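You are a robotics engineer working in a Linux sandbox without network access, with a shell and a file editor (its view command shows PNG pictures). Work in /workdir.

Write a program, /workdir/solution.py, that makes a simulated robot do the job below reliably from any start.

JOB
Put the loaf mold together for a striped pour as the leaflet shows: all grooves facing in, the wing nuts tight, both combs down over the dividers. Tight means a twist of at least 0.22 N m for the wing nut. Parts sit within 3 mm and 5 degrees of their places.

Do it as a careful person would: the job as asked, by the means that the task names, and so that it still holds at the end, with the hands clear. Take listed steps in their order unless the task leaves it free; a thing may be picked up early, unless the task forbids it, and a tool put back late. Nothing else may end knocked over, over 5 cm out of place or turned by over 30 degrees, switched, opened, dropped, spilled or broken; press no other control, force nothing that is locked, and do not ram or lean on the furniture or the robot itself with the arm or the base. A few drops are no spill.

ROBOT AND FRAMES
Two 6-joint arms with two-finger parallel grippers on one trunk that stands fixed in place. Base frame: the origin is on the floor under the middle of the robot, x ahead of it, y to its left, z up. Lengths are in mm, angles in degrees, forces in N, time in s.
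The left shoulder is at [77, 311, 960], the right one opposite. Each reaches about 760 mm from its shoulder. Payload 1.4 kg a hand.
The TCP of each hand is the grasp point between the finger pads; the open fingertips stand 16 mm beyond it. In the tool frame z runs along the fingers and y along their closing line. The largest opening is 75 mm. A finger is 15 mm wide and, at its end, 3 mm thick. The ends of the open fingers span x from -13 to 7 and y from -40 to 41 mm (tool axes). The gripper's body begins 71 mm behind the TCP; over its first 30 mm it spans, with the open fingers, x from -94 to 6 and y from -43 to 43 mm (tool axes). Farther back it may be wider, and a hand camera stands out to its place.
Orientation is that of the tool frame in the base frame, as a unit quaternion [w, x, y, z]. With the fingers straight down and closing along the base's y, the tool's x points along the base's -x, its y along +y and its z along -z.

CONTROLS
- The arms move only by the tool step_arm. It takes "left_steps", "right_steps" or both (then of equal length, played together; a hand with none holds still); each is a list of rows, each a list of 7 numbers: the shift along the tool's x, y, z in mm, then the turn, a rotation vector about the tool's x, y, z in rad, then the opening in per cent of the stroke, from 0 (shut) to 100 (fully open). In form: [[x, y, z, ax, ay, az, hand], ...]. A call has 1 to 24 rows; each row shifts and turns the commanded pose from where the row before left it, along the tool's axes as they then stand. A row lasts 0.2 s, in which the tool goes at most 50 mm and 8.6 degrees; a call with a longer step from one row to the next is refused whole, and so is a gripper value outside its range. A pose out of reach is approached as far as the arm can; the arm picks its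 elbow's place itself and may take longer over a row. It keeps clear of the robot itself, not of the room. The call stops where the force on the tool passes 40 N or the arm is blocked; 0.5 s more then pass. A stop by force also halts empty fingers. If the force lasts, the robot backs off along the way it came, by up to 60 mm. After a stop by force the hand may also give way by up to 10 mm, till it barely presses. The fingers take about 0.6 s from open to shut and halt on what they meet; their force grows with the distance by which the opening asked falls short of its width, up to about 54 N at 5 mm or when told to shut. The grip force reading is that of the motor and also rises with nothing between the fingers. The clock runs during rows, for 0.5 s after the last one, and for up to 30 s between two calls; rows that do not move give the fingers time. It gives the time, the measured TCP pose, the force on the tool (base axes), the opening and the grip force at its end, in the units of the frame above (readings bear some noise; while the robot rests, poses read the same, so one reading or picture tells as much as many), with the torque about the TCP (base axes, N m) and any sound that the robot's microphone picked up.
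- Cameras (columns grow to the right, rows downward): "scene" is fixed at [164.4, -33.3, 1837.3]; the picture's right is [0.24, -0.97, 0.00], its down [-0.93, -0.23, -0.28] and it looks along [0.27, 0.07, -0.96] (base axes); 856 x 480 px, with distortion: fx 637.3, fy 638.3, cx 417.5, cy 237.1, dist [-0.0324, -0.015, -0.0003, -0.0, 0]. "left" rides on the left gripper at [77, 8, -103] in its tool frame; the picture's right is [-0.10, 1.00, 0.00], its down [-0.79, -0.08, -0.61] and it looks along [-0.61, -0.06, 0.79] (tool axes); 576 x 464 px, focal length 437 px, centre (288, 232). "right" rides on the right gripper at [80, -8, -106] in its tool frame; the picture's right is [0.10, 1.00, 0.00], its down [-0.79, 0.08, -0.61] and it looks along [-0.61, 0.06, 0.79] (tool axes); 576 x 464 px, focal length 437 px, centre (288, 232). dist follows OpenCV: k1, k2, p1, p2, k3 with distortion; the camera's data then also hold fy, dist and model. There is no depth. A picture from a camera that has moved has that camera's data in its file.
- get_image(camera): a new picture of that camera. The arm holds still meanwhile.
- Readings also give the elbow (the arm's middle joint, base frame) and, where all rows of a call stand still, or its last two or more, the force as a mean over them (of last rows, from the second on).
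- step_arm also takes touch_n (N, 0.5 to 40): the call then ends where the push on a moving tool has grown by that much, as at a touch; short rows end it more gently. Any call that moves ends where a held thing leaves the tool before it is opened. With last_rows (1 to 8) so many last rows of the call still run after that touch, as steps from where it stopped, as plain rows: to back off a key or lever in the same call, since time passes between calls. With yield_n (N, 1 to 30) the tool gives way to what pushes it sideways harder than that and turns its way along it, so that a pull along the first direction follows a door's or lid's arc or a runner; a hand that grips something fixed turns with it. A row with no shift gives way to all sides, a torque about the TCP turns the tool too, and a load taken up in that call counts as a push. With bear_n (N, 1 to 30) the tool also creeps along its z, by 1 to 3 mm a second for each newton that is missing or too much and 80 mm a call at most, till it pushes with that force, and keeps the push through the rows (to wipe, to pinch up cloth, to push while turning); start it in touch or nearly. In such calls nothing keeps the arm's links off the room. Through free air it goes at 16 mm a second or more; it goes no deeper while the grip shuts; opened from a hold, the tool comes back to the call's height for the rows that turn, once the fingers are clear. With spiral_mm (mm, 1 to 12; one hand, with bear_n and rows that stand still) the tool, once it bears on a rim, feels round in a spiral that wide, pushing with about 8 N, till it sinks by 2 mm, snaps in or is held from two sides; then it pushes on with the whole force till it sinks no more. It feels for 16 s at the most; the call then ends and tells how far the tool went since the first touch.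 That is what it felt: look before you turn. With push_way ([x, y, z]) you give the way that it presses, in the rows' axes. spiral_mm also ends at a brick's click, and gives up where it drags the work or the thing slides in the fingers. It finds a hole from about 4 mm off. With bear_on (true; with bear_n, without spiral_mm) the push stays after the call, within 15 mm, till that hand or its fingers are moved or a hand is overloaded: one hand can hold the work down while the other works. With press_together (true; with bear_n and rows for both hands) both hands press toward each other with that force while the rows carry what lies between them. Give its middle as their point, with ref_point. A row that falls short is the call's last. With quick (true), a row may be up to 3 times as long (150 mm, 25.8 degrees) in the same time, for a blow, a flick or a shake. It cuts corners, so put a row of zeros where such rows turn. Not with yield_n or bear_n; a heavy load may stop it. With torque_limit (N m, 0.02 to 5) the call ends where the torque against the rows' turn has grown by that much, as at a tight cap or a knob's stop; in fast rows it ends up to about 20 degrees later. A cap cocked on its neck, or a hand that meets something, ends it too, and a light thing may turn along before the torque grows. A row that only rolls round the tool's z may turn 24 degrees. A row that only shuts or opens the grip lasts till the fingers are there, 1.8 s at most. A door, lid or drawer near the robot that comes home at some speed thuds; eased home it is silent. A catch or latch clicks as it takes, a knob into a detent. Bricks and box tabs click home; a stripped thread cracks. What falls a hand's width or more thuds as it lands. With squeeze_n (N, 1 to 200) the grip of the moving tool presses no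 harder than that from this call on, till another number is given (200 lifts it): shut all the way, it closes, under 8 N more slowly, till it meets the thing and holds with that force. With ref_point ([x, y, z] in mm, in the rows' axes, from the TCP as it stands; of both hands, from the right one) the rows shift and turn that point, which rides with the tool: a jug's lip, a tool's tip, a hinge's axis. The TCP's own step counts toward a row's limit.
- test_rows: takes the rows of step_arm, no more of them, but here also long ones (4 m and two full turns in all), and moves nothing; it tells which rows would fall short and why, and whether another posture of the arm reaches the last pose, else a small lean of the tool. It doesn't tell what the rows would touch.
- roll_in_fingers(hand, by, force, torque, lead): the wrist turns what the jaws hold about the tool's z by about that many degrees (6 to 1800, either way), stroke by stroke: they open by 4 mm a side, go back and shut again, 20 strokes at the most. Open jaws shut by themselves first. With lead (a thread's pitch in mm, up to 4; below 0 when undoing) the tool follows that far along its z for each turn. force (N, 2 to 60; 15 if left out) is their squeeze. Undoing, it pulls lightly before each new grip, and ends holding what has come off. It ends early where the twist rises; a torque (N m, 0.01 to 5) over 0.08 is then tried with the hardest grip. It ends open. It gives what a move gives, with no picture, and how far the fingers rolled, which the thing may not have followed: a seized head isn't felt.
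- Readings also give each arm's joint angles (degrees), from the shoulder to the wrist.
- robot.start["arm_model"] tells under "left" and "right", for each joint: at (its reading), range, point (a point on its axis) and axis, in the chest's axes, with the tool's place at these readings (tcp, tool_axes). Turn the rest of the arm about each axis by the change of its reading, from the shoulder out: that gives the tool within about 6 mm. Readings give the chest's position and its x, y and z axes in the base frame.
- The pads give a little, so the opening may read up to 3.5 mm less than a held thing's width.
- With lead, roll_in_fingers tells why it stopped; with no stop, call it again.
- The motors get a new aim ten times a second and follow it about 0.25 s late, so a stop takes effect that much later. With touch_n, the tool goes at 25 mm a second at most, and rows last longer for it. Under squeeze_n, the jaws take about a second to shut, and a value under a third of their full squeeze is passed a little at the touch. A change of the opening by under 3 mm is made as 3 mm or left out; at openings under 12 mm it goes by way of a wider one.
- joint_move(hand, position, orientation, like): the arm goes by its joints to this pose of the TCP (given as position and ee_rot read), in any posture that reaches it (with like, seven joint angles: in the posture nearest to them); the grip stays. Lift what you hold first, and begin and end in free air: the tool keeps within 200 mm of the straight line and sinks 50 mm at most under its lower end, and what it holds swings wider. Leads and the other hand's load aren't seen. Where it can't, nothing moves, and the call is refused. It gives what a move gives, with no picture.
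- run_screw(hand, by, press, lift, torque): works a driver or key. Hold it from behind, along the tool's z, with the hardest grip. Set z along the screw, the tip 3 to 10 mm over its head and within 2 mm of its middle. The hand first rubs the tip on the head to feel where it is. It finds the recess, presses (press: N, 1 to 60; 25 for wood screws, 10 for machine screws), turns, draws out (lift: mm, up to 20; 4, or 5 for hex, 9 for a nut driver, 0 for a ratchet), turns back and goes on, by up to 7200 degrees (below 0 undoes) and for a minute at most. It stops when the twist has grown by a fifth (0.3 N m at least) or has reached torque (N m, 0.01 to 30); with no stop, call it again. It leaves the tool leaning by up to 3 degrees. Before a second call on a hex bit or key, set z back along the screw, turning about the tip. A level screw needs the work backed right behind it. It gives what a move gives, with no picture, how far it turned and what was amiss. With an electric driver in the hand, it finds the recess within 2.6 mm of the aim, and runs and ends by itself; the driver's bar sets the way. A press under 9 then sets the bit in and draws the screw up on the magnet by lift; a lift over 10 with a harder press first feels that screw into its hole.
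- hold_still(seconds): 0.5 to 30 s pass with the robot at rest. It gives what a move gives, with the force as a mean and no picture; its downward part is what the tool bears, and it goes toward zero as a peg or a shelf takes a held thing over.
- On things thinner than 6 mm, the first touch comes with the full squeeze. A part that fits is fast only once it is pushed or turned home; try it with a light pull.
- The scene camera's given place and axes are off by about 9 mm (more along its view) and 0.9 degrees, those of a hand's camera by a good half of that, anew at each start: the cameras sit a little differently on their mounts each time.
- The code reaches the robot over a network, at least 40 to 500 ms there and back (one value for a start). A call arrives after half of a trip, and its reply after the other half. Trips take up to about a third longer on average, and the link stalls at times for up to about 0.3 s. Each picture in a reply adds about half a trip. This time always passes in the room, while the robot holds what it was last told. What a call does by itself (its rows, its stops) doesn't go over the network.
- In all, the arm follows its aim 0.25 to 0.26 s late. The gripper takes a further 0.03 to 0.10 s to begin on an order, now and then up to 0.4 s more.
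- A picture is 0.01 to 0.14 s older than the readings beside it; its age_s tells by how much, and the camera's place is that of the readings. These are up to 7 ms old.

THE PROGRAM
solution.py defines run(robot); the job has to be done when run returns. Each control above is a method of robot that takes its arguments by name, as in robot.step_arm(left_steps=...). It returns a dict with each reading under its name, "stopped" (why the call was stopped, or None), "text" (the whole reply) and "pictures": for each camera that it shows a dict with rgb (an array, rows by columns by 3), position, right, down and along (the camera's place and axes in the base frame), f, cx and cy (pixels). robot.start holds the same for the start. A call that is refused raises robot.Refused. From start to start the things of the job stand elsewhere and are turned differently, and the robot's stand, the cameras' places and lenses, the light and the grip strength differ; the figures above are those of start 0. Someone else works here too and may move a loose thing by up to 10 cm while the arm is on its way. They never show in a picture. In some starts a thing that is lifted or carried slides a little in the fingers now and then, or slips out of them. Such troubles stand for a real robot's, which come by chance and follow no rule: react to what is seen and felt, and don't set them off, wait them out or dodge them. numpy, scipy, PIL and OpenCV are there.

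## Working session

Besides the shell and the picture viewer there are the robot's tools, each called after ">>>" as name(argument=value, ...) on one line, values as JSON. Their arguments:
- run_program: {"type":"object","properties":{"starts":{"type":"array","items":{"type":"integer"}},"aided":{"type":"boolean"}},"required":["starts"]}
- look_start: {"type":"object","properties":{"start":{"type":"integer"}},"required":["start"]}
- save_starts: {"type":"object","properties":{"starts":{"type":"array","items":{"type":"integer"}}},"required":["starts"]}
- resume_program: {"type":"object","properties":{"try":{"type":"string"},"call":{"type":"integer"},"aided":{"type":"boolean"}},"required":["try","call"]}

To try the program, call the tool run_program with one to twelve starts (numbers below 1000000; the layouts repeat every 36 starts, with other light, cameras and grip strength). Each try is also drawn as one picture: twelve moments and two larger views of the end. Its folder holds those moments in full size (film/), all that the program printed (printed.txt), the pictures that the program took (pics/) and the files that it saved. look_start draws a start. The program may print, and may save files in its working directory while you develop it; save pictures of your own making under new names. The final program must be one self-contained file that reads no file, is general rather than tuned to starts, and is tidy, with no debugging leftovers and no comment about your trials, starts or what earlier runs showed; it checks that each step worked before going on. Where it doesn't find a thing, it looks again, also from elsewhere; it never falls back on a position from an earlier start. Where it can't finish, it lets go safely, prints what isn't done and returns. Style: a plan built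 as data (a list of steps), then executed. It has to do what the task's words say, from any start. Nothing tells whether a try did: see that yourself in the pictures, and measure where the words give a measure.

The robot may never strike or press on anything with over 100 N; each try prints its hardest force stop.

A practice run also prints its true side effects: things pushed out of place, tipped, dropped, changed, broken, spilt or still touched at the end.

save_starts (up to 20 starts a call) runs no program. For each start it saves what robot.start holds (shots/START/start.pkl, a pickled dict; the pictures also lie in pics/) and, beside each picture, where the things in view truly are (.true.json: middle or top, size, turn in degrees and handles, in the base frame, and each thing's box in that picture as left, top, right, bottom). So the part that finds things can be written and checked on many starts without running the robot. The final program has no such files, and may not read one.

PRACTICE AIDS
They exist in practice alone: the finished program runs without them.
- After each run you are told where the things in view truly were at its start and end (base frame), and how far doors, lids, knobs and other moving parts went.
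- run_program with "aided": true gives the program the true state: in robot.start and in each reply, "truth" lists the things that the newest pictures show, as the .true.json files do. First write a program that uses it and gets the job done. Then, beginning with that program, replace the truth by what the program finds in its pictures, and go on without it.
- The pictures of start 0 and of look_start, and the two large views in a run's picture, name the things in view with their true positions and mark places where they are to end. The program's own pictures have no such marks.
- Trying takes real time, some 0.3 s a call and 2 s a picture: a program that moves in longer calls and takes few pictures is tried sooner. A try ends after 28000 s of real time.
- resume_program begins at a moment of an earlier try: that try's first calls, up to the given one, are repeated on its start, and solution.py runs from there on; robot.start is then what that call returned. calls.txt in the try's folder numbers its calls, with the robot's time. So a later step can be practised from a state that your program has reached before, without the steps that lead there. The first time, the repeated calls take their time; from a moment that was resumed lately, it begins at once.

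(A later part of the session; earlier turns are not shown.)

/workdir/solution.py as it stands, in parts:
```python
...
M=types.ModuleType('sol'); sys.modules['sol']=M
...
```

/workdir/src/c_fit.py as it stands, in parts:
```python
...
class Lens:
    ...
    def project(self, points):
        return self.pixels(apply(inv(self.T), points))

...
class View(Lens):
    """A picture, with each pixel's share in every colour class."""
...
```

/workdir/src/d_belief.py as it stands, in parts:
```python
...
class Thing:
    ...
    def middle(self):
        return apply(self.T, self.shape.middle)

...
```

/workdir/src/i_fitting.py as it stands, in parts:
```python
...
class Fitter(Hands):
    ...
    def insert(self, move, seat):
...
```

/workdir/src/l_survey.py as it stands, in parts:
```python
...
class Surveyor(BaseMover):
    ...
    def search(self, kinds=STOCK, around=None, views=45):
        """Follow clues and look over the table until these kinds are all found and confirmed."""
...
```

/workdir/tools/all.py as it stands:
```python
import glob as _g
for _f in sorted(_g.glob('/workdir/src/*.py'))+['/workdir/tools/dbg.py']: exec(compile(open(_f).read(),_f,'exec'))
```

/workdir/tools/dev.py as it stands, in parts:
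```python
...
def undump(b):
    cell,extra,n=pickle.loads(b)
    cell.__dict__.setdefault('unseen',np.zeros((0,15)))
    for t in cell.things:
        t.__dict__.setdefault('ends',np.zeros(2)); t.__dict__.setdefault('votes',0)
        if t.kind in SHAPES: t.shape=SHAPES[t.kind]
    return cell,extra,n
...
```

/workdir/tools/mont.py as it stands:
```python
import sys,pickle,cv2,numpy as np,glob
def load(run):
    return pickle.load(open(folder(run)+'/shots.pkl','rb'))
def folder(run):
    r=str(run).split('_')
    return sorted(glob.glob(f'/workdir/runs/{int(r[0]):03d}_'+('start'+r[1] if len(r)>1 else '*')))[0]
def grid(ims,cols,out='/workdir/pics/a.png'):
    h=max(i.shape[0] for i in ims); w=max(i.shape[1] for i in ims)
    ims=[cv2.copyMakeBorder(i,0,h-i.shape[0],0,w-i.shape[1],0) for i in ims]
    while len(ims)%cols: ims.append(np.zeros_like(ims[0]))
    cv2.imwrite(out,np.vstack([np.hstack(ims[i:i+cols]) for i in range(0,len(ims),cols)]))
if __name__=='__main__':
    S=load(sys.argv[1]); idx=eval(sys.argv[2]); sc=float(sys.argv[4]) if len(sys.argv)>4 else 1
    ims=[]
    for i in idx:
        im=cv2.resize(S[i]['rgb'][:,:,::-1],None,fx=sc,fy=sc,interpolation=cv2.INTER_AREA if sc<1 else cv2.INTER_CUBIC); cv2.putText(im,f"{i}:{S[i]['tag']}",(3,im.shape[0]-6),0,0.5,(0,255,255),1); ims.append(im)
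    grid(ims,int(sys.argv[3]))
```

```bash
cd /workdir; for s in 39 41 42 46 53 62; do echo == $s; grep -A0 "TROUBLE\|STOPPED\|DONE\|STEP [1-4] \|STEP 8\|STEP 16" runs/028_start$s/notes.txt | cut -c1-70 | sed 's/TROUBLE //; s/ cpu.*//' | tr '\n' ';'; echo; done; tools/n 28_62 60 215 170 | grep -v "votes\|examine\|cover\|follow base"
```

```text
== 39
[72] STEP 1 stand up the wing nuts;--;[110] STEP 2 draw the base within reach;--;[128] STEP 3 stand up the remaining wing nuts;--;[182] lost sight of a nut;--;[229] STEP 4 fit long wall 1;--;[409] STEP 8 start wing nut 1;--;[909] lost sight of a nut;--;[1099] STEP 16 fit divider 1;--;[1234] lost sight of a base;--;[1245] lost sight of a base;--;[1313] lost sight of a base;--;[1323] lost sight of a base;--;[1377] DONE;
== 41
[131] cannot find every leaflet;--;[173] STEP 1 stand up the wing nuts;--;[288] STEP 2 draw the base within reach;--;[306] STEP 3 stand up the remaining wing nuts;[306] STEP 4 fit long wall 1;--;[394] a wall does not go down;--;[520] STEP 8 start wing nut 1;--;[1141] STEP 16 fit divider 1;--;[1347] DONE;
== 42
[77] STEP 1 stand up the wing nuts;--;[155] STEP 2 draw the base within reach;--;[173] STEP 3 stand up the remaining wing nuts;[173] STEP 4 fit long wall 1;--;[225] a wall does not go down;--;[349] STEP 8 start wing nut 1;--;[606] a straight move leads out of reach;--;[610] a place is out of reach;--;[613] a place is out of reach;--;[616] a place is out of reach;--;[619] a place is out of reach;--;[622] a place is out of reach;--;[625] a place is out of reach;[625] STOPPED start wing nut 2 a place is out of reach;
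== 46
[82] STEP 1 stand up the wing nuts;--;[95] lost sight of a nut;--;[177] lost sight of a nut;--;[200] missed the grip on a nut;--;[215] missed the grip on a nut;--;[221] lost sight of a nut;--;[252] STEP 2 draw the base within reach;--;[270] STEP 3 stand up the remaining wing nuts;[270] STEP 4 fit long wall 1;--;[363] a wall does not go down;--;[482] STEP 8 start wing nut 1;--;[931] no nut can be taken hold of;--;[935] no nut can be taken hold of;--;[939] no nut can be taken hold of;--;[943] no nut can be taken hold of;--;[947] no nut can be taken hold of;--;[951] no nut can be taken hold of;--;[955] no nut can be taken hold of;[955] STOPPED start wing nut 4 no nut can be taken hold of;
== 53
[53] STEP 1 stand up the wing nuts;--;[124] lost sight of a nut;--;[160] STEP 2 draw the base within reach;--;[179] STEP 3 stand up the remaining wing nuts;[179] STEP 4 fit long wall 1;--;[304] a wall does not go down;--;[354] a wall does not go down;--;[419] a wall does not go down;--;[465] a wall does not go down;--;[593] STEP 8 start wing nut 1;--;[755] no nut can be taken hold of;--;[759] no nut can be taken hold of;--;[763] no nut can be taken hold of;--;[767] no nut can be taken hold of;--;[771] no nut can be taken hold of;--;[775] no nut can be taken hold of;--;[779] no nut can be taken hold of;[779] STOPPED start wing nut 2 no nut can be taken hold of;
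== 62
[64] STEP 1 stand up the wing nuts;--;[95] lost sight of a nut;--;[209] lost sight of a nut;--;[353] STEP 2 draw the base within reach;--;[371] STEP 3 stand up the remaining wing nuts;[371] STEP 4 fit long wall 1;--;[467] lost sight of a plate;--;[515] no plate can be taken hold of;--;[519] no plate can be taken hold of;--;[523] no plate can be taken hold of;--;[527] no plate can be taken hold of;--;[531] no plate can be taken hold of;--;[535] no plate can be taken hold of;--;[539] no plate can be taken hold of;[539] STOPPED fit end plate 2 no plate can be taken hold of;
[62] found leaflet [833.68 -9.13 869.24] -82 0.89 0.83 149 31
[64] REPORT [off 5] wall:1/6 +leaflet[834. -8.] table 327.5,-642.5
[64] STEP 1 stand up the wing nuts cpu 54
[64] TAKE nut right [406.11 -67.7 748.36] lean 16
[71] at grip [ 1.43 0.47 -2.54 -0.17 0.34 0.12]
[73] shut p[407.8 -60.3 758.8] aim-read[-1.6 -1.6 -5.9] F[-0.5 0.1 1.8] M[-0.04 -0.01 -0.01] gap 34.6 g 15.3 
[74] lifted p[409.7 -59.3 802.5] aim-read[ 0.8 -0.1 4. ] F[-1.5 -1.2 -0.3] M[ 0.04 -0.04 0.03] gap 34.6 g 14.9 
[75] in hand [ 0.05 -4.12 0.09 0.24 0.16 1.19]
[75] PUT nut [ 419.15 -376.07 748. ]
[80] down [-0.98 -0.44 0.1 -0.04 0.21 -0.01] p[ 417. -372.8 772.3] aim-read[-1.1 0.1 -4.3] F[-1. 1.2 3.6] M[0. 0.04 0.01] gap 34.6 g 14.7 
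[84] TAKE nut right [ 400.53 -276.08 755.94] lean 28
[92] at grip [ 3.01 -1.55 -3.77 -0.16 0.41 -0.1 ]
[94] shut p[ 402.2 -269. 766.6] aim-read[-4.5 -1. -6.1] F[-1.5 0.4 1.8] M[-0.01 0.04 -0.05] gap 33.4 g 18.0 
[95] lifted p[ 404.3 -267.2 800.6] aim-read[0. 0. 0.] F[-1.7 -0.7 1.1] M[-0.01 -0.02 0.03] gap 1.1 g 0.1 stopped in row 5 (right hand): the held thing left the tool; the 
[95] TROUBLE lost sight of a nut
[95] RECOVER lost sight of a nut ['nut']
[108] found nut [ 398.37 -266.11 753.7 ] 21 -0.08 0.87 34 1
[110] dropped nut [ 399.85 -265.75 751.36]
[135] found nut [ 399.9 -269.8 758.39] 40 0.99 0.85 30 3
[137] dropped nut [ 399.53 -270.17 758.23]
[140] found nut [ 400.15 -269.13 757.7 ] 21 0.93 0.88 27 3
[142] dropped nut [ 400.1 -269.14 757.69]
[167] found nut [ 398.28 -269.83 758. ] 87 0.95 0.86 37 7
[169] dropped nut [ 397.42 -268.22 753.67]
[193] found nut [ 400.07 -270.2 756.94] 44 0.98 0.89 28 2
[195] dropped nut [ 399.75 -270.09 756.39]
[197] found nut [ 399.05 -265.73 751.87] -161 -0.33 0.88 43 5
[197] TAKE nut right [ 407.7 -497.88 748.15] lean 40
[204] at grip [ 0.97 0.16 -0.53 -0.13 -0.07 -0.3 ]
[206] shut p[ 405.1 -488.7 756.8] aim-read[-1.6 -0.3 -2.5] F[-0.9 0.5 0.3] M[ 0.01 -0.02 0.01] gap 34.2 g 14.7 
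[207] lifted p[ 405. -488.1 801.2] aim-read[ 1.8 -1.4 3.5] F[-0.3 -0.4 -0.9] M[-0.01 -0.04 -0.02] gap 34.2 g 14.6 
[208] in hand [-0.3 -0.03 -1.64 0.44 2.95 -9. ]
[208] PUT nut [ 384.06 -500.72 740. ]
[209] TROUBLE lost sight of a nut
[209] RECOVER lost sight of a nut ['nut']
```

```bash
cd /workdir; cat tools/v.py; python tools/v.py 28_62 86 112 4 0.6; tools/n 28_46 82 252 150 | grep -v "votes\|examine\|cover\|follow base"
```

```text
# v.py RUN FROM TO [COLS] [SCALE] [CROP] : montage of the overlay pictures
import sys,glob,cv2,os
sys.path.insert(0,'/workdir/tools')
from mont import folder,grid
a=sys.argv; fs=sorted(glob.glob(folder(a[1])+'/dbg/*.jpg')); n=lambda f:int(os.path.basename(f)[:4])
if ',' in a[2]: want=eval(a[2]); fs=[f for f in fs if n(f) in want]
else: fs=[f for f in fs if int(a[2])<=n(f)<=int(a[3])]
sc=float(a[5]) if len(a)>5 else 1; c=eval(a[6]) if len(a)>6 else (0,0,999,999)
print([n(f) for f in fs])
grid([cv2.resize(cv2.imread(f)[c[1]:c[3],c[0]:c[2]],None,fx=sc,fy=sc,interpolation=cv2.INTER_AREA if sc<1 else cv2.INTER_CUBIC) for f in fs],int(a[4]) if len(a)>4 else 3)
[87, 89, 91, 102, 104, 106, 108, 110, 112]
[82] REPORT [off 17] +leaflet[735. 99.] table 272.5,-572.5
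[82] STEP 1 stand up the wing nuts cpu 55
[82] TAKE nut right [354.47 109.08 747.91] lean 28
[89] at grip [ 1.48 -0.68 -1.01 0.04 0.22 0.02]
[91] shut p[357. 101.6 758.1] aim-read[-2.4 0.5 -4. ] F[1.1 0.8 0.8] M[-0.02 0.02 -0.01] gap 34.2 g 15.8 
[92] lifted p[357.1 100.6 802.8] aim-read[0.7 1.9 4.6] F[ 0.7 -0.1 -0.3] M[ 0. 0. -0.04] gap 34.2 g 16.4 
[93] in hand [-0.17 -0.07 -1.29 -0.3 2.41 6.85]
[93] PUT nut [ 348.93 -484.91 740. ]
[95] TROUBLE lost sight of a nut
[95] RECOVER lost sight of a nut ['nut']
[104] found nut [ 427.28 -473.17 745.34] 88 -0.02 0.98 50 2
[106] TAKE nut left [368.77 17.62 748.42] lean 16
[113] at grip [ 0.37 0.95 -2.86 0.12 0.37 -0.38]
[115] shut p[370.9 25.8 758. ] aim-read[ 1. -0.4 -4.7] F[-0.6 0.7 2.8] M[0.07 0.02 0. ] gap 33.6 g 16.8 
[116] lifted p[369.9 26.7 802.2] aim-read[ 2.1 -1.3 3.8] F[ 0.3 0.3 -1.6] M[-0.04 -0.01 -0.01] gap 33.6 g 16.8 
[117] in hand [-0.65 -4.25 1.19 -2.78 3.11 -0.58]
[117] PUT nut [370.02 542.79 740. ]
[121] down [-0.17 -0.69 -0.02 -0.31 0.02 -0.15] p[366.7 543.1 763.5] aim-read[-2.3 0.4 -3.9] F[-0.3 -0.9 2.6] M[-0.02 0. -0.04] gap 33.6 g 15.7 
[125] TAKE nut right [ 394.14 -347.17 756.32] lean 4
[132] at grip [ 1.32 -1.68 -0.43 0.15 -0.07 0.05]
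[134] shut p[ 388.8 -350.3 772.4] aim-read[ 0.3 -0.2 -2.1] F[-0.4 -0.5 -0.4] M[-0.01 -0.03 -0.01] gap 8.4 g 40.2 
[135] lifted p[ 388.4 -350. 818.9] aim-read[ 1.9 -0.8 2.4] F[-0.5 0.7 -0.9] M[-0.03 -0.02 0.03] gap 8.4 g 40.0 
[136] in hand [-0.89 -0.76 -0.16 0.67 0.09 4.59]
[136] PUT nut [ 318.57 -435.55 747.5 ]
[140] down [-1.01 -0.62 -0.78 0.22 0.2 -0.26] p[ 317.8 -431.3 764.6] aim-read[-0.1 0.9 -2.5] F[-1.6 0.9 4.6] M[0.01 0.04 0.04] gap 8.4 g 38.9 
[144] TAKE nut right [ 428.7 -474.9 747.28] lean 16
[151] at grip [-0.31 0.42 0.19 0.12 -0.08 -0. ]
[153] shut p[ 423. -474.2 763.5] aim-read[-1.9 0.7 -1.4] F[0.3 0.9 0.4] M[-0.01 0.02 -0.02] gap 8.4 g 36.8 
[154] lifted p[ 422.8 -473.3 808.6] aim-read[ 1.6 -1.4 3.6] F[-0.3 0. -0.7] M[-0.01 -0.05 0.01] gap 8.4 g 37.0 
[155] follow nut 0.49 False
[155] follow nut 0.94 [-1.68 1.72 -0.16 -1.09 1.56 21.85]
[155] in hand [-0.81 3.3 -0.16 -1.12 1.58 22.01]
[155] PUT nut [ 453.32 -441.73 747.5 ]
[159] down [-1.14 0.47 0.52 -0.03 0.23 0.08] p[ 445. -440.6 761.1] aim-read[-1.6 0.7 -5.3] F[-1.9 -0.1 4.4] M[0.03 0.02 0.02] gap 8.4 g 36.6 
[163] TAKE nut right [326.92 -26.42 747.08] lean 20
[170] at grip [ 0.04 0. 0.12 -0.2 -0.03 -0.19]
[172] shut p[319.8 -26.9 757.8] aim-read[-1.4 0.8 -2.3] F[ 0.4 -1.2 1.1] M[-0.02 0. -0.03] gap 33.8 g 16.4 
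[173] lifted p[320.3 -26.5 801.5] aim-read[0.8 1.7 3.7] F[ 0. 0.5 -1.1] M[0.02 0. 0.02] gap 33.8 g 16.2 
[174] in hand [-0.16 0.48 -0.74 0.19 1.45 -3.64]
[174] PUT nut [ 385.49 -310.35 748. ]
[177] TROUBLE lost sight of a nut
[177] RECOVER lost sight of a nut ['nut']
[186] found nut [ 385.16 -308.76 758.56] 123 1.0 0.96 53 2
[188] TAKE nut right [ 317.41 -427.97 747.06] lean 20
[196] at grip [ 1.74 -0.55 -2.7 0.42 0.07 0.39]
[198] shut p[ 318.7 -421.5 759.9] aim-read[ 0.8 1.2 -5.4] F[0.8 1.8 3.3] M[-0.01 0.03 0. ] gap 0.0 g 0.3 
[200] TROUBLE missed the grip on a nut
[200] RECOVER missed the grip on a nut []
[204] TAKE nut right [ 317.2 -427.74 747.15] lean 20
[206] follow nut 0.42 False
[206] follow nut 0.93 [ 6.39 1.02 -10.57 11.24 -30.51 2.16]
[211] at grip [ 1.39 -2.27 -6.49 0.19 0.5 0.08]
[213] shut p[ 324.8 -440.5 758.9] aim-read[0. 0. 0.] F[0.4 0.8 0.4] M[-0.03 0. 0.01] gap 9.4 g 22.2 stopped in row 5 (right hand): the held thing left
[215] TROUBLE missed the grip on a nut
[215] RECOVER missed the grip on a nut []
[219] TAKE nut right [ 314.29 -439.35 744.07] lean 0
[221] follow nut 0.31 False
[221] follow nut 0.3 False
[221] TROUBLE lost sight of a nut
[221] RECOVER lost sight of a nut ['nut']
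[231] found nut [ 324.51 -454.77 746.37] 99 -0.52 0.93 60 9
[233] TAKE nut right [ 448.37 -434.58 747.15] lean 28
[240] at grip [-0.02 -1.28 -0.27 0.04 -0.15 0.16]
[242] shut p[ 444.7 -428.6 757.6] aim-read[-1.7 1.6 -3. ] F[-0.3 0.3 1.4] M[ 0.02 -0.03 0.02] gap 33.6 g 15.8 
[243] lifted p[ 445.2 -427.9 801.9] aim-read[ 2. -0. 3.7] F[0.6 0.1 0. ] M[ 0. -0.02 0.02] gap 33.6 g 15.6 
[244] in hand [ 0.33 -0.39 0.8 -0.04 -0.46 0.31]
[244] PUT nut [ 377.75 -487.09 740. ]
[248] down [-0.26 0.67 0.9 -0.27 0.12 0.08] p[ 377.4 -483.7 763.3] aim-read[ 0.2 0.4 -4.8] F[1.1 1.1 1.7] M[ 0.01 -0.04 -0.04] gap 33.6 g 15.9 
[252] STEP 2 draw the base within reach cpu 84
[252] TOW [ -0.66 191.02 0.18 0. 0. 0. ] [0. 0. 0. 0. 0. 0.] [(array([78., 61.]), 40, 0), (array([-78., 61.]), 0, 22)]
```

View /workdir/pics/a.png

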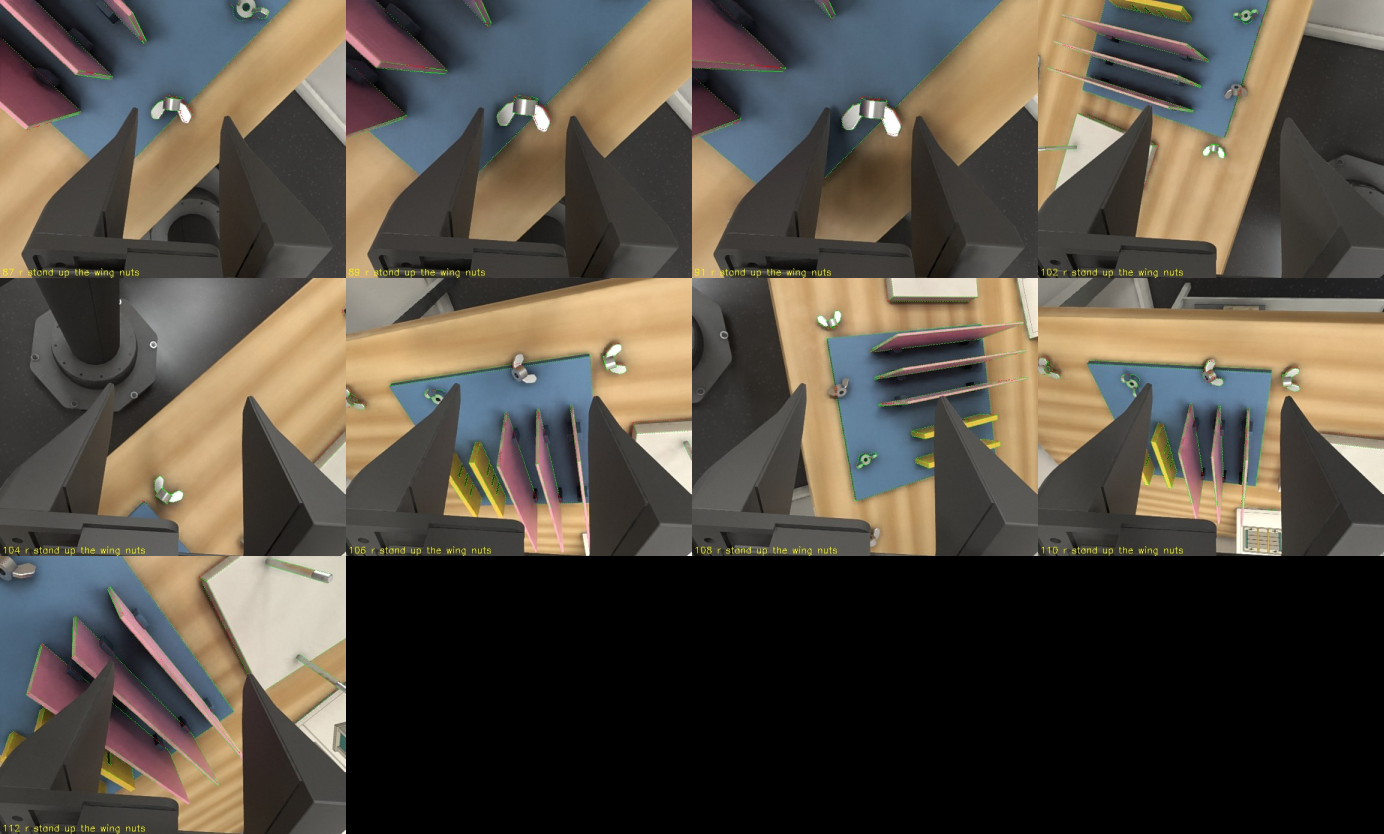

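```bash
cd /workdir; cat > tools/slips.py <<'E'
import sys,glob,re
for f in sorted(glob.glob(f'/workdir/runs/{sys.argv[1]}_start*/replies.txt')):
    notes=open(f.replace('replies','notes')).read().split('\n'); takes=[(int(l[1:l.index(']')]),l.split()[2]) for l in notes if ' TAKE ' in l]
    out=[]
    for b in open(f).read().split('#')[1:]:
        m=re.search(r'\((\w+) hand\): the held thing left',b)
        if m:
            h=m.group(1); g=lambda k:re.search(h+'_'+k+r': (.*)',b).group(1); n=int(b.split()[0]); k=[t for t in takes if t[0]<n]
            out.append(f"   [{n}] take {len(k)} {k[-1][1] if k else ''} {re.search(r't: (.*)',b).group(1)}s {g('position')} gap {g('finger_gap')} g {g('grasp_force')} {'thud' if 'thud' in b else ''} {b.split('{')[1].split('}')[0]} {re.search(r'row [0-9]+',b).group(0)}")
    print(f.split('/')[-2],'takes',len(takes)); print('\n'.join(out))
E
python tools/slips.py 028; python tools/slips.py '01[5-9]' | grep -v "^$"; python tools/slips.py '02[0-5]' | grep -v "^$"
```

```text
028_start39 takes 23
   [182] take 5 nut 422.9s [395.9, -497.3, 767.1] gap 9.4 g 12.0  'right_steps': 4 row 4
   [909] take 16 nut 1806.2s [326.5, -520.5, 803.5] gap 0.0 g 30.0  'right_steps': 16 row 16
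028_start41 takes 21

028_start42 takes 11
   [525] take 10 nut 1041.3s [478.3, 197.1, 852.7] gap 22.6 g 21.0  'left_steps': 22, 'torque_limit': 0.25 row 12
028_start46 takes 17
   [95] take 1 nut 232.2s [345.2, -494.8, 802.4] gap 11.5 g 0.1 thud 'right_steps': 5 row 5
   [177] take 5 nut 362.8s [376.1, -317.2, 771.0] gap 19.1 g 0.0  'right_steps': 4 row 4
   [213] take 7 nut 425.0s [318.8, -449.0, 761.6] gap 9.4 g 22.2  'right_steps': 6, 'squeeze_n': 18 row 5
028_start53 takes 11
   [124] take 4 nut 279.4s [274.8, 519.6, 793.3] gap 4.1 g 0.0  'left_steps': 12 row 5
028_start62 takes 10
   [95] take 2 nut 248.2s [397.2, -265.0, 799.5] gap 1.1 g 0.1  'right_steps': 6 row 5
   [209] take 3 nut 523.8s [414.7, -502.7, 821.9] gap 0.0 g 12.5  'right_steps': 17 row 10
   [467] take 9 plate 1001.5s [430.1, 88.3, 932.4] gap 0.0 g 38.4 thud 'left_steps': 15 row 8
015_start8 takes 4
   [130] take 4 plate 164.5s [323.6, 241.9, 875.1] gap 0.0 g 42.2  'left_steps': 9 row 9
016_start17 takes 10
016_start7 takes 3
   [103] take 3 plate 126.4s [359.7, 303.8, 886.1] gap 0.0 g 43.8  'left_steps': 15 row 8
016_start9 takes 11
017_start9 takes 1
018_start9 takes 1
   [198] take 1 nut 278.7s [290.0, -0.8, 856.8] gap 12.9 g 0.0 thud 'right_steps': 16 row 14
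019_start17 takes 2
020_start17 takes 0
021_start17 takes 0
022_start17 takes 3
023_start17 takes 0
   [422] take 0  652.1s [352.5, -99.5, 851.1] gap 23.0 g 27.2  'right_steps': 4 row 4
   [445] take 0  682.4s [352.5, -98.5, 853.5] gap 23.0 g 25.7  'right_steps': 4 row 3
   [513] take 0  771.8s [352.3, -98.8, 852.9] gap 23.0 g 30.8  'right_steps': 4 row 4
   [518] take 0  777.2s [351.5, -98.8, 852.2] gap 23.0 g 28.5  'right_steps': 6, 'squeeze_n': 30 row 3
   [563] take 0  836.5s [351.1, -99.1, 851.9] gap 23.0 g 28.4  'right_steps': 4 row 2
   [636] take 0  932.2s [351.1, -99.1, 853.4] gap 23.0 g 28.2  'right_steps': 4 row 3
   [661] take 0  962.9s [351.5, -100.6, 851.9] gap 23.0 g 30.3  'right_steps': 4 row 3
   [683] take 0  991.1s [351.1, -100.4, 852.0] gap 23.2 g 25.3  'right_steps': 4 row 3
   [708] take 0  1021.7s [350.1, -99.7, 851.7] gap 23.0 g 25.3  'right_steps': 4 row 2
   [727] take 0  1045.8s [349.9, -100.5, 851.4] gap 23.0 g 27.8  'right_steps': 4 row 4
   [758] take 0  1087.2s [349.5, -99.3, 852.2] gap 22.8 g 31.6  'right_steps': 4 row 3
024_start17 takes 0
025_start21 takes 0
025_start26 takes 1
025_start29 takes 0
```

```bash
cd /workdir; tools/n 28_42 556 612 190 | grep -v "votes\|examine\|cover"; python tools/v.py 28_42 590 606 4 0.6 '(100,60,500,400)'; sed -n 1,100p src/c_fit.py
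```

```text
[562] line up [-0.07 2.44 2.35 0.28 0.28 -0. ] 2.44
[564] line up [-0.49 0.57 1.24 -0.18 0.13 0. ] 0.75
[566] line up [-0.56 0.08 2.15 -0.13 0.22 0. ] 0.57
[569] pressed [-0.55 -0.82 -0.34 -0.59 -2.57 6.72] p[292.5 115.4 855. ] aim-read[ 0.2 -0.9 -4.9] F[-1.1 -0.5 2.4] M[0.01 0. 0. ] gap 34.3 g 15.4 
[572] line up [-1.15 -0.7 0.43 -0.36 -0.13 -0. ] 1.35
[574] line up [ 0.29 -0.96 3.75 -0.4 -0.52 -0. ] 1.0
[576] line up [ 1.81 -0.69 6.16 -0.28 -0.69 -0. ] 1.94
[578] line up [ 0.46 0.13 4.22 -0.02 0.1 0. ] 0.48
[582] pressed [ 0.81 0.22 0.8 -0.45 -1.38 8.01] p[292.2 117.7 857.2] aim-read[-1.8 0.1 -5.2] F[-0.5 -1.8 0.2] M[ 0.01 0. -0.02] gap 34.3 g 14.6 
[585] line up [-0.7 0.38 3.41 0.18 -0.83 0. ] 0.8
[587] line up [-0.36 -0.93 2.75 -0.16 -0.77 -0. ] 0.99
[589] line up [ 0.67 -0.23 3.05 -0.24 -0.36 -0. ] 0.71
[591] line up [ 0.39 0.54 2.32 0.16 -0.18 0. ] 0.66
[595] pressed [ 1.84 0.24 0.7 -0.53 -2.13 4.66] p[292.7 119.5 858.1] aim-read[-1.4 -0.7 -4.4] F[-0.2 -1.7 1.7] M[ 0.02 0.02 -0.01] gap 33.8 g 16.9 
[598] line up [ 1.31 0.2 2.86 -0.2 -0.32 -0. ] 1.33
[600] line up [ 0.03 0.85 3.89 0.39 -0.21 0. ] 0.85
[602] line up [ 0.41 0.01 3.73 0.17 -0.15 0. ] 0.41
[606] pressed [-0.65 -0.51 1.03 0.57 -3.63 2.98] p[292.8 117.6 858.7] aim-read[-1.1 1.7 -4.9] F[-0.5 -3.3 1.1] M[-0.02 -0.02 0.02] gap 33.7 g 15.7 
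[606] TROUBLE a straight move leads out of reach
[606] RECOVER a straight move leads out of reach []
[610] START wing nut 2
[610] TROUBLE a place is out of reach
[610] RECOVER a place is out of reach []
[591, 594, 595, 597, 598, 600, 602, 605, 606]


# ---------------------------------------------------------------- pictures

CHROMA = {'white': (0.0, 0.0), 'wood': (0.19, -0.30), 'blue': (-0.25, 0.22), 'teal': (-0.70, 0.04),
          'pink': (0.46, 0.17), 'yellow': (0.16, -0.85)}
CHROMA_SPREAD = {'white': 0.07, 'wood': 0.08, 'blue': 0.09, 'teal': 0.19, 'pink': 0.16, 'yellow': 0.19}


def camera_frame(picture):
    R = np.column_stack([picture['right'], picture['down'], picture['along']])
    return frame(Rotation.from_matrix(R).as_matrix(), picture['position'])


def log_chroma(image):
    v = np.log(image + 8)
    return v[..., 0] - v[..., 1], v[..., 2] - v[..., 1]


def colour_cast(rgb):
    """The camera's tint, from where the wood and the neutral surfaces lie in chroma."""
    small = cv2.blur(rgb[..., :3].astype(np.float32), (5, 5))[::4, ::4]
    a, b = log_chroma(small[small.max(-1) > 45])
    hist = np.histogram2d(a, b, 120, [[-0.6, 0.6], [-0.7, 0.5]])[0]
    hist = np.sqrt(cv2.GaussianBlur(hist, (0, 0), 2.0))
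    best = (-1.0, 0.0, 0.0)
    for i in range(-12, 19):
        for j in range(-20, 13):
            score = sum(w * hist[int(round(CHROMA[c][0] * 100)) + 60 + i, int(round(CHROMA[c][1] * 100)) + 70 + j]
                        for c, w in (('white', 2.0), ('wood', 1.0), ('blue', 0.3)))
            best = max(best, (score, i / 100, j / 100))
    return np.array(best[1:])


class Lens:
    """The geometry of a picture taken by `camera`."""

    def __init__(self, picture, camera):
        self.camera = camera
        self.f = np.array([picture['f'], picture.get('fy') or picture['f']])
        self.centre = np.array([picture['cx'], picture['cy']]) - 0.5
        self.size = np.array(picture['rgb'].shape[1::-1])

    @property
    def T(self):
        return self.camera.T

    def pixels(self, points):
        """Pixels of points given in the camera's frame."""
        return points[..., :2] / np.maximum(points[..., 2:], 1.0) * self.f + self.centre

    def project(self, points):
        return self.pixels(apply(inv(self.T), points))

    def inside(self, uv, margin=2):
        return ((uv >= margin) & (uv <= self.size - 1 - margin)).all(-1)

    def shows(self, points, margin=2):
        return self.inside(self.project(points), margin) & ((points - self.T[:3, 3]) @ self.T[:3, 2] > 30)

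    def on_level(self, uv, z):
        """Where the rays through these pixels meet the horizontal plane at z."""
        xy = (np.asarray(uv, float) - self.centre) / self.f
        T = self.T
        d = np.concatenate([xy, np.ones_like(xy[..., :1])], -1) @ T[:3, :3].T
        return T[:3, 3] + d * (z - T[2, 3]) / np.minimum(d[..., 2:], -1e-3)


class View(Lens):
    """A picture, with each pixel's share in every colour class."""

    def __init__(self, picture, camera, cast):
        super().__init__(picture, camera)
        self.rgb = np.ascontiguousarray(picture['rgb'][..., :3])
        if picture.get('dist') is not None:
            lens = np.array([[self.f[0], 0, self.centre[0]], [0, self.f[1], self.centre[1]], [0, 0, 1]])
            self.rgb = cv2.undistort(self.rgb, lens, np.array(picture['dist'], float))
        self.smooth = cv2.GaussianBlur(self.rgb.astype(np.float32), (0, 0), 0.6)
        a, b = log_chroma(cv2.GaussianBlur(self.smooth, (0, 0), 0.6))
        a, b = a - np.float32(cast[0]), b - np.float32(cast[1])
        like = {c: np.exp(-1.5 * np.sqrt(((a - u) ** 2 + (b - v) ** 2) / CHROMA_SPREAD[c] ** 2 + 1)) + np.float32(1e-9)
                for c, (u, v) in CHROMA.items()}
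        total = sum(like.values())
        self.share = {c: v / total for c, v in like.items()}
        bright = np.maximum(np.maximum(self.smooth[..., 0], self.smooth[..., 1]), self.smooth[..., 2])
        limit = np.float32(0.5 * np.percentile(bright[::4, ::4], 85) + 1)
        light = 1 / (1 + np.exp(np.clip(10 * (limit - bright) / limit, -20, 20)))
        neutral = self.share['white']
        self.share.update(metal=neutral, white=neutral * light, dark=neutral * (1 - light))


def lookup(image, uv):
    flat = uv.astype(np.float32).reshape(-1, 2)
    rows = np.zeros((len(flat) // 1024 + 1, 1024, 2), np.float32)
    rows.reshape(-1, 2)[:len(flat)] = flat
    out = cv2.remap(image, rows, None, cv2.INTER_LINEAR, borderMode=cv2.BORDER_REPLICATE)
    return out.reshape(-1, *image.shape[2:])[:len(flat)].reshape(uv.shape[:-1] + image.shape[2:])


def ray_spans(boxes, origin, direction):
```

View /workdir/pics/a.png

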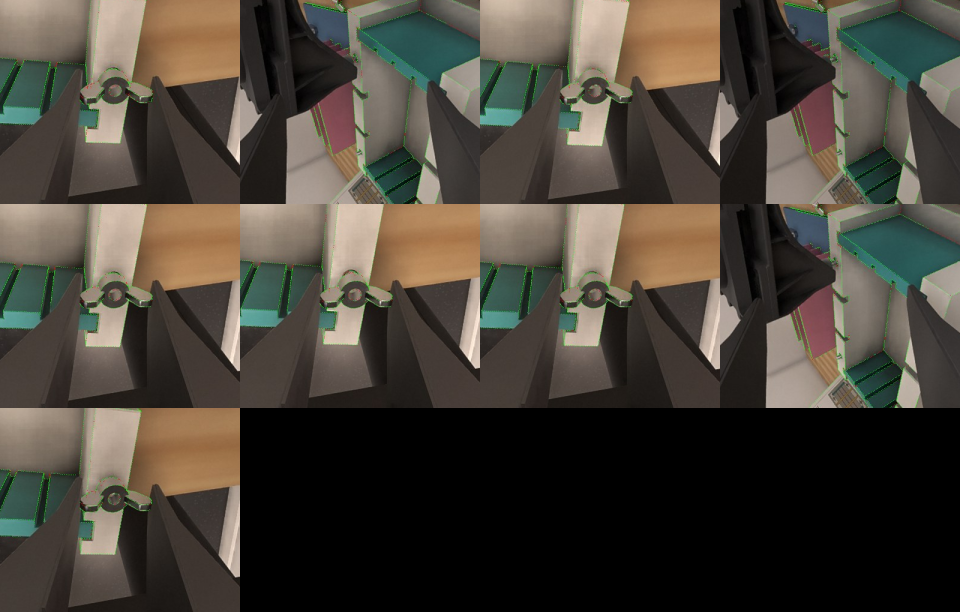

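```bash
cd /workdir; for s in 39 41 42 46 53; do echo == $s; grep "pressed\|started\|START\|in hand.*XXX" runs/028_start$s/notes.txt | sed 's/ p\[[^]]*\]//; s/ M\[[^]]*\]//; s/  */ /g' | cut -c1-130; done; tools/n 28_42 535 562 150;  tools/n 28_42 505 530 170
```

```text
== 39
[420] START wing nut 1
[435] pressed [-0.04 0.33 -0.36 -0.3 -0.21 0.02] aim-read[-0.5 -1. -5.5] F[ 0.3 -0.3 1.7] gap 34.3 g 15.2 
[440] started [-0.02 0.07 -0.74 -0.11 0.04 0.37]
[578] START wing nut 2
[590] pressed [-0.12 0.04 -0.9 0.47 0.84 0.04] aim-read[ 0.7 -0.3 -4.9] F[-1. 0.6 4. ] gap 34.3 g 14.9 
[595] started [-0. 0.09 -0.65 -0.01 -0. 0.27]
[725] START wing nut 3
[737] pressed [ 0.45 -0.03 -0.31 0.07 0.57 -0.06] aim-read[-0. -0.5 -4.6] F[ 0.1 -0.3 4.5] gap 34.3 g 15.2 
[742] started [ 0.21 -0.03 -0.41 0.04 0.15 0.52]
[948] START wing nut 4
[964] pressed [-0.25 -0.37 -0.69 -0.16 0.28 -0.48] aim-read[-2.2 0.7 -5.2] F[ 0.7 -0.6 3.3] gap 34.3 g 13.9 
[969] started [-0.16 -0.02 -0.65 0.14 -0.16 -0.17]
== 41
[531] START wing nut 1
[543] pressed [-0.24 -0.35 -0.49 0.06 1.21 -0.99] aim-read[-1. 0.3 -4.6] F[0.4 0.1 3.8] gap 34.5 g 14.6 
[548] started [ 0. -0.11 -0.41 0.15 0.08 -0.34]
[673] START wing nut 2
[692] pressed [-0.2 0.52 -0.92 -0.39 -0.56 -0.8 ] aim-read[-1.7 -0.5 -4.8] F[-0.1 0.3 0.3] gap 34.5 g 14.3 
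[697] started [-0.06 0.03 -0.63 -0.06 -0.05 0.56]
[829] START wing nut 3
[841] pressed [ 0.16 -0.17 -0.72 -0.21 -0.04 -0.56] aim-read[-1. -0.2 -5.2] F[0.7 1.1 4.5] gap 34.5 g 14.5 
[846] started [ 0.05 -0.01 -0.57 -0.02 0. -0.83]
[995] START wing nut 4
[1006] pressed [-0.04 0.12 -0.4 0.45 -0.16 0.02] aim-read[-1.1 -0.6 -5. ] F[0. 0.5 2.7] gap 34.5 g 14.8 
[1011] started [-0.01 0.01 -0.45 0.06 -0.02 -0.3 ]
== 42
[380] START wing nut 1
[395] pressed [ 0.21 0.84 0.36 -0.73 0.05 0.08] aim-read[ 0.4 -1.5 -5. ] F[-2.2 -0.7 3.6] gap 34.4 g 15.2 
[404] pressed [-0.63 -0.74 0.13 -0.36 2. -2.74] aim-read[ 0.9 0.5 -2.6] F[ 0.8 -1. 1.7] gap 34.4 g 15.4 
[417] pressed [ 0.13 -0.36 -0.4 0.07 1.03 -2.26] aim-read[ 0.6 0.4 -1.6] F[ 0.9 -0.9 -0.6] gap 34.3 g 14.5 
[422] started [ 0.12 -0.15 -0.59 0.27 0.16 -1.58]
[552] START wing nut 2
[569] pressed [-0.55 -0.82 -0.34 -0.59 -2.57 6.72] aim-read[ 0.2 -0.9 -4.9] F[-1.1 -0.5 2.4] gap 34.3 g 15.4 
[582] pressed [ 0.81 0.22 0.8 -0.45 -1.38 8.01] aim-read[-1.8 0.1 -5.2] F[-0.5 -1.8 0.2] gap 34.3 g 14.6 
[595] pressed [ 1.84 0.24 0.7 -0.53 -2.13 4.66] aim-read[-1.4 -0.7 -4.4] F[-0.2 -1.7 1.7] gap 33.8 g 16.9 
[606] pressed [-0.65 -0.51 1.03 0.57 -3.63 2.98] aim-read[-1.1 1.7 -4.9] F[-0.5 -3.3 1.1] gap 33.7 g 15.7 
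[610] START wing nut 2
[613] START wing nut 2
[616] START wing nut 2
[619] START wing nut 2
[622] START wing nut 2
[625] START wing nut 2
== 46
[491] START wing nut 1
[506] pressed [ 0.26 -0.39 -0.16 -0.13 0.25 0.27] aim-read[-1.9 1.2 -5.2] F[0.9 0. 3.5] gap 34.2 g 15.5 
[511] started [ 0.09 0.01 -0.62 -0.05 0.06 -0.46]
[638] START wing nut 2
[655] pressed [ 0.18 0.07 0.05 -0.21 0.08 2.21] aim-read[-1.6 -0.3 -5. ] F[-0.4 0.1 3.3] gap 34.2 g 15.7 
[660] started [ 0.08 -0.05 -0.32 0.04 0.08 1.55]
[790] START wing nut 3
[808] pressed [-0.05 0.16 -0.07 -0.06 0.77 -4.57] aim-read[-1. -0.3 -6.2] F[-1. -0.7 2.8] gap 34.2 g 13.9 
[813] started [ 0.1 0.01 -0.28 -0.02 0.03 -4.54]
== 53
[605] START wing nut 1
[620] pressed [ 0.53 0.21 -0.02 0.89 0.36 0.13] aim-read[-1.2 -0.2 -6.6] F[0.9 0.5 3.3] gap 34.3 g 14.5 
[625] started [ 0.16 -0.04 -0.16 0.18 0.15 0.25]
[535] wind 30.3 p[471.2 200.5 851.5] aim-read[1.4 0.4 1.7] F[-1.3 -0.7 0.6] M[-0.12 -0.15 0.36] gap 13.0 g 57.4 
[536] wind 26.5 p[471. 200.5 851.6] aim-read[ 1.4 -0.2 1.5] F[-1.1 0.7 1. ] M[-0.24 -0.13 0.38] gap 13.0 g 56.9 
[537] wind 23.1 p[471. 200.6 851.4] aim-read[ 1.3 -0.7 1.7] F[-1. -1. -0.6] M[-0.13 0.02 0.49] gap 13.0 g 57.6 
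[541] tight 0.62
[541] STEP 10 start wing nut 2 cpu 92
[541] TAKE nut right [ 319.76 -318.81 749.49] lean 8
[548] at grip [ 0.36 -0.05 0.76 -0.08 -0.24 -0.23]
[550] shut p[ 319.2 -318.5 757.4] aim-read[-0.5 -0.7 0.5] F[-0.1 -0.3 -0.6] M[-0.01 0.01 0.02] gap 34.4 g 15.0 
[551] lifted p[ 320.6 -319.5 801.6] aim-read[ 1.3 -0.8 2.6] F[-0.3 0.3 -1. ] M[ 0. -0.01 0. ] gap 34.4 g 15.8 
[552] in hand [ 0.26 1.47 2.2 0.5 -0.91 -0.38]
[552] START wing nut 2
[562] line up [-0.07 2.44 2.35 0.28 0.28 -0. ] 2.44
[507] wings True 1.5 skew 0 height -5.27 roll 81 gap 34.1
[509] stroke -100 p[470. 199.5 851.6] aim-read[ 0.4 -0.2 0.8] F[0.1 0.4 0.3] M[-0.07 -0.09 0.08] gap 34.1 g 27.9 
[515] wings True 1.5 skew 1 height -5.8 roll 80 gap 34.1
[517] stroke -100 p[470.9 200.6 852.5] aim-read[-0.6 -0.8 -0.5] F[-0.2 0.7 1.7] M[-0.09 -0.1 0. ] gap 34.1 g 27.0 
[523] wings True 1.7 skew 1 height -6.28 roll 80 gap 34.1
[525] stroke -58 p[468.9 196.3 850.5] aim-read[0. 0. 0.] F[ 0.9 -1.8 0.1] M[ 0.08 -0.06 0. ] gap 22.6 g 21.0 stopped in row 12 (left hand): the held thing left the tool; 
```

```bash
cd /workdir; cat tools/off.py | head -30; cat > tools/zoom.py <<'E'
# zoom.py RUN '[n,..]' KIND [HALF] [COLS]: raw + overlay crops round the held/last thing of this kind
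import sys; sys.path.insert(0,'/workdir/tools')
from off import *
from mont import folder,grid
run,ns,kind=sys.argv[1],eval(sys.argv[2]),sys.argv[3]; h=int(sys.argv[4]) if len(sys.argv)>4 else 40
ims=[]
for n in ns:
    raw,pic,hand=pickle.load(open(folder(run)+f'/dbg/{n:04d}.pkl','rb')); cell=M.undump(raw)[0]; arm=cell.arms[hand]
    view=M.View(pic,arm.camera,np.median(arm.casts,0)); ts=cell.all(kind); t=next((t for t in ts if t.held),None) or min(ts,key=lambda t:np.linalg.norm(t.middle-arm.T[:3,3]))
    u,v=view.project(t.middle[None])[0].astype(int); ov=cv2.imread(folder(run)+f'/dbg/{n:04d}.jpg')
    for im in (pic['rgb'][...,2::-1],ov):
        im=cv2.copyMakeBorder(np.ascontiguousarray(im),h,h,h,h,0); ims.append(cv2.resize(im[max(v,0):max(v,0)+2*h,max(u,0):max(u,0)+2*h],(240,240),interpolation=cv2.INTER_CUBIC))
grid(ims,int(sys.argv[5]) if len(sys.argv)>5 else 6)
E
ls runs/028_start42/dbg | sed -n '/056[0-9].jpg/p' | tr '\n' ' '; python tools/zoom.py 28_42 '[566,568,569,582,595,606]' nut 70
```

```text
# offline: exec(open('/workdir/tools/off.py').read())
import sys
sys.modules['sol']=sys.modules['__main__']
exec(open('/workdir/tools/all.py').read()); exec(open('/workdir/tools/dev.py').read()); Cell.regard=_regard
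def shot(run,n):
    raw,pic,hand=pickle.load(open(folder(run)+f'/dbg/{n:04d}.pkl','rb')); cell=undump(raw)[0]; arm=cell.arms[hand]
    return cell,arm,View(pic,arm.camera,np.median(arm.casts,0))
0561.jpg 0562.jpg 0564.jpg 0566.jpg 0568.jpg 0569.jpg Traceback (most recent call last):
  File "/workdir/tools/zoom.py", line 8, in <module>
    raw,pic,hand=pickle.load(open(folder(run)+f'/dbg/{n:04d}.pkl','rb')); cell=M.undump(raw)[0]; arm=cell.arms[hand]
                                                                               ^
NameError: name 'M' is not defined
```

View /workdir/pics/a.png

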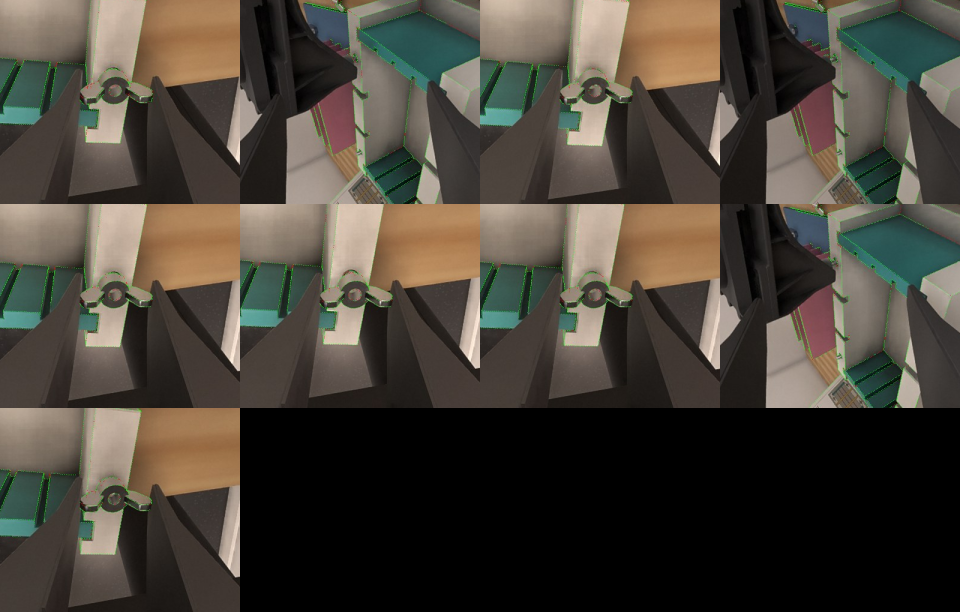

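```bash
cd /workdir; sed -i "s/^from off import \*/exec(open('\/workdir\/tools\/off.py').read())/; s/M\.undump/undump/; s/M\.View/View/" tools/zoom.py; python tools/zoom.py 28_42 '[566,569,582,595,606,417]' nut 60 && echo ok
```

```text
ok
```

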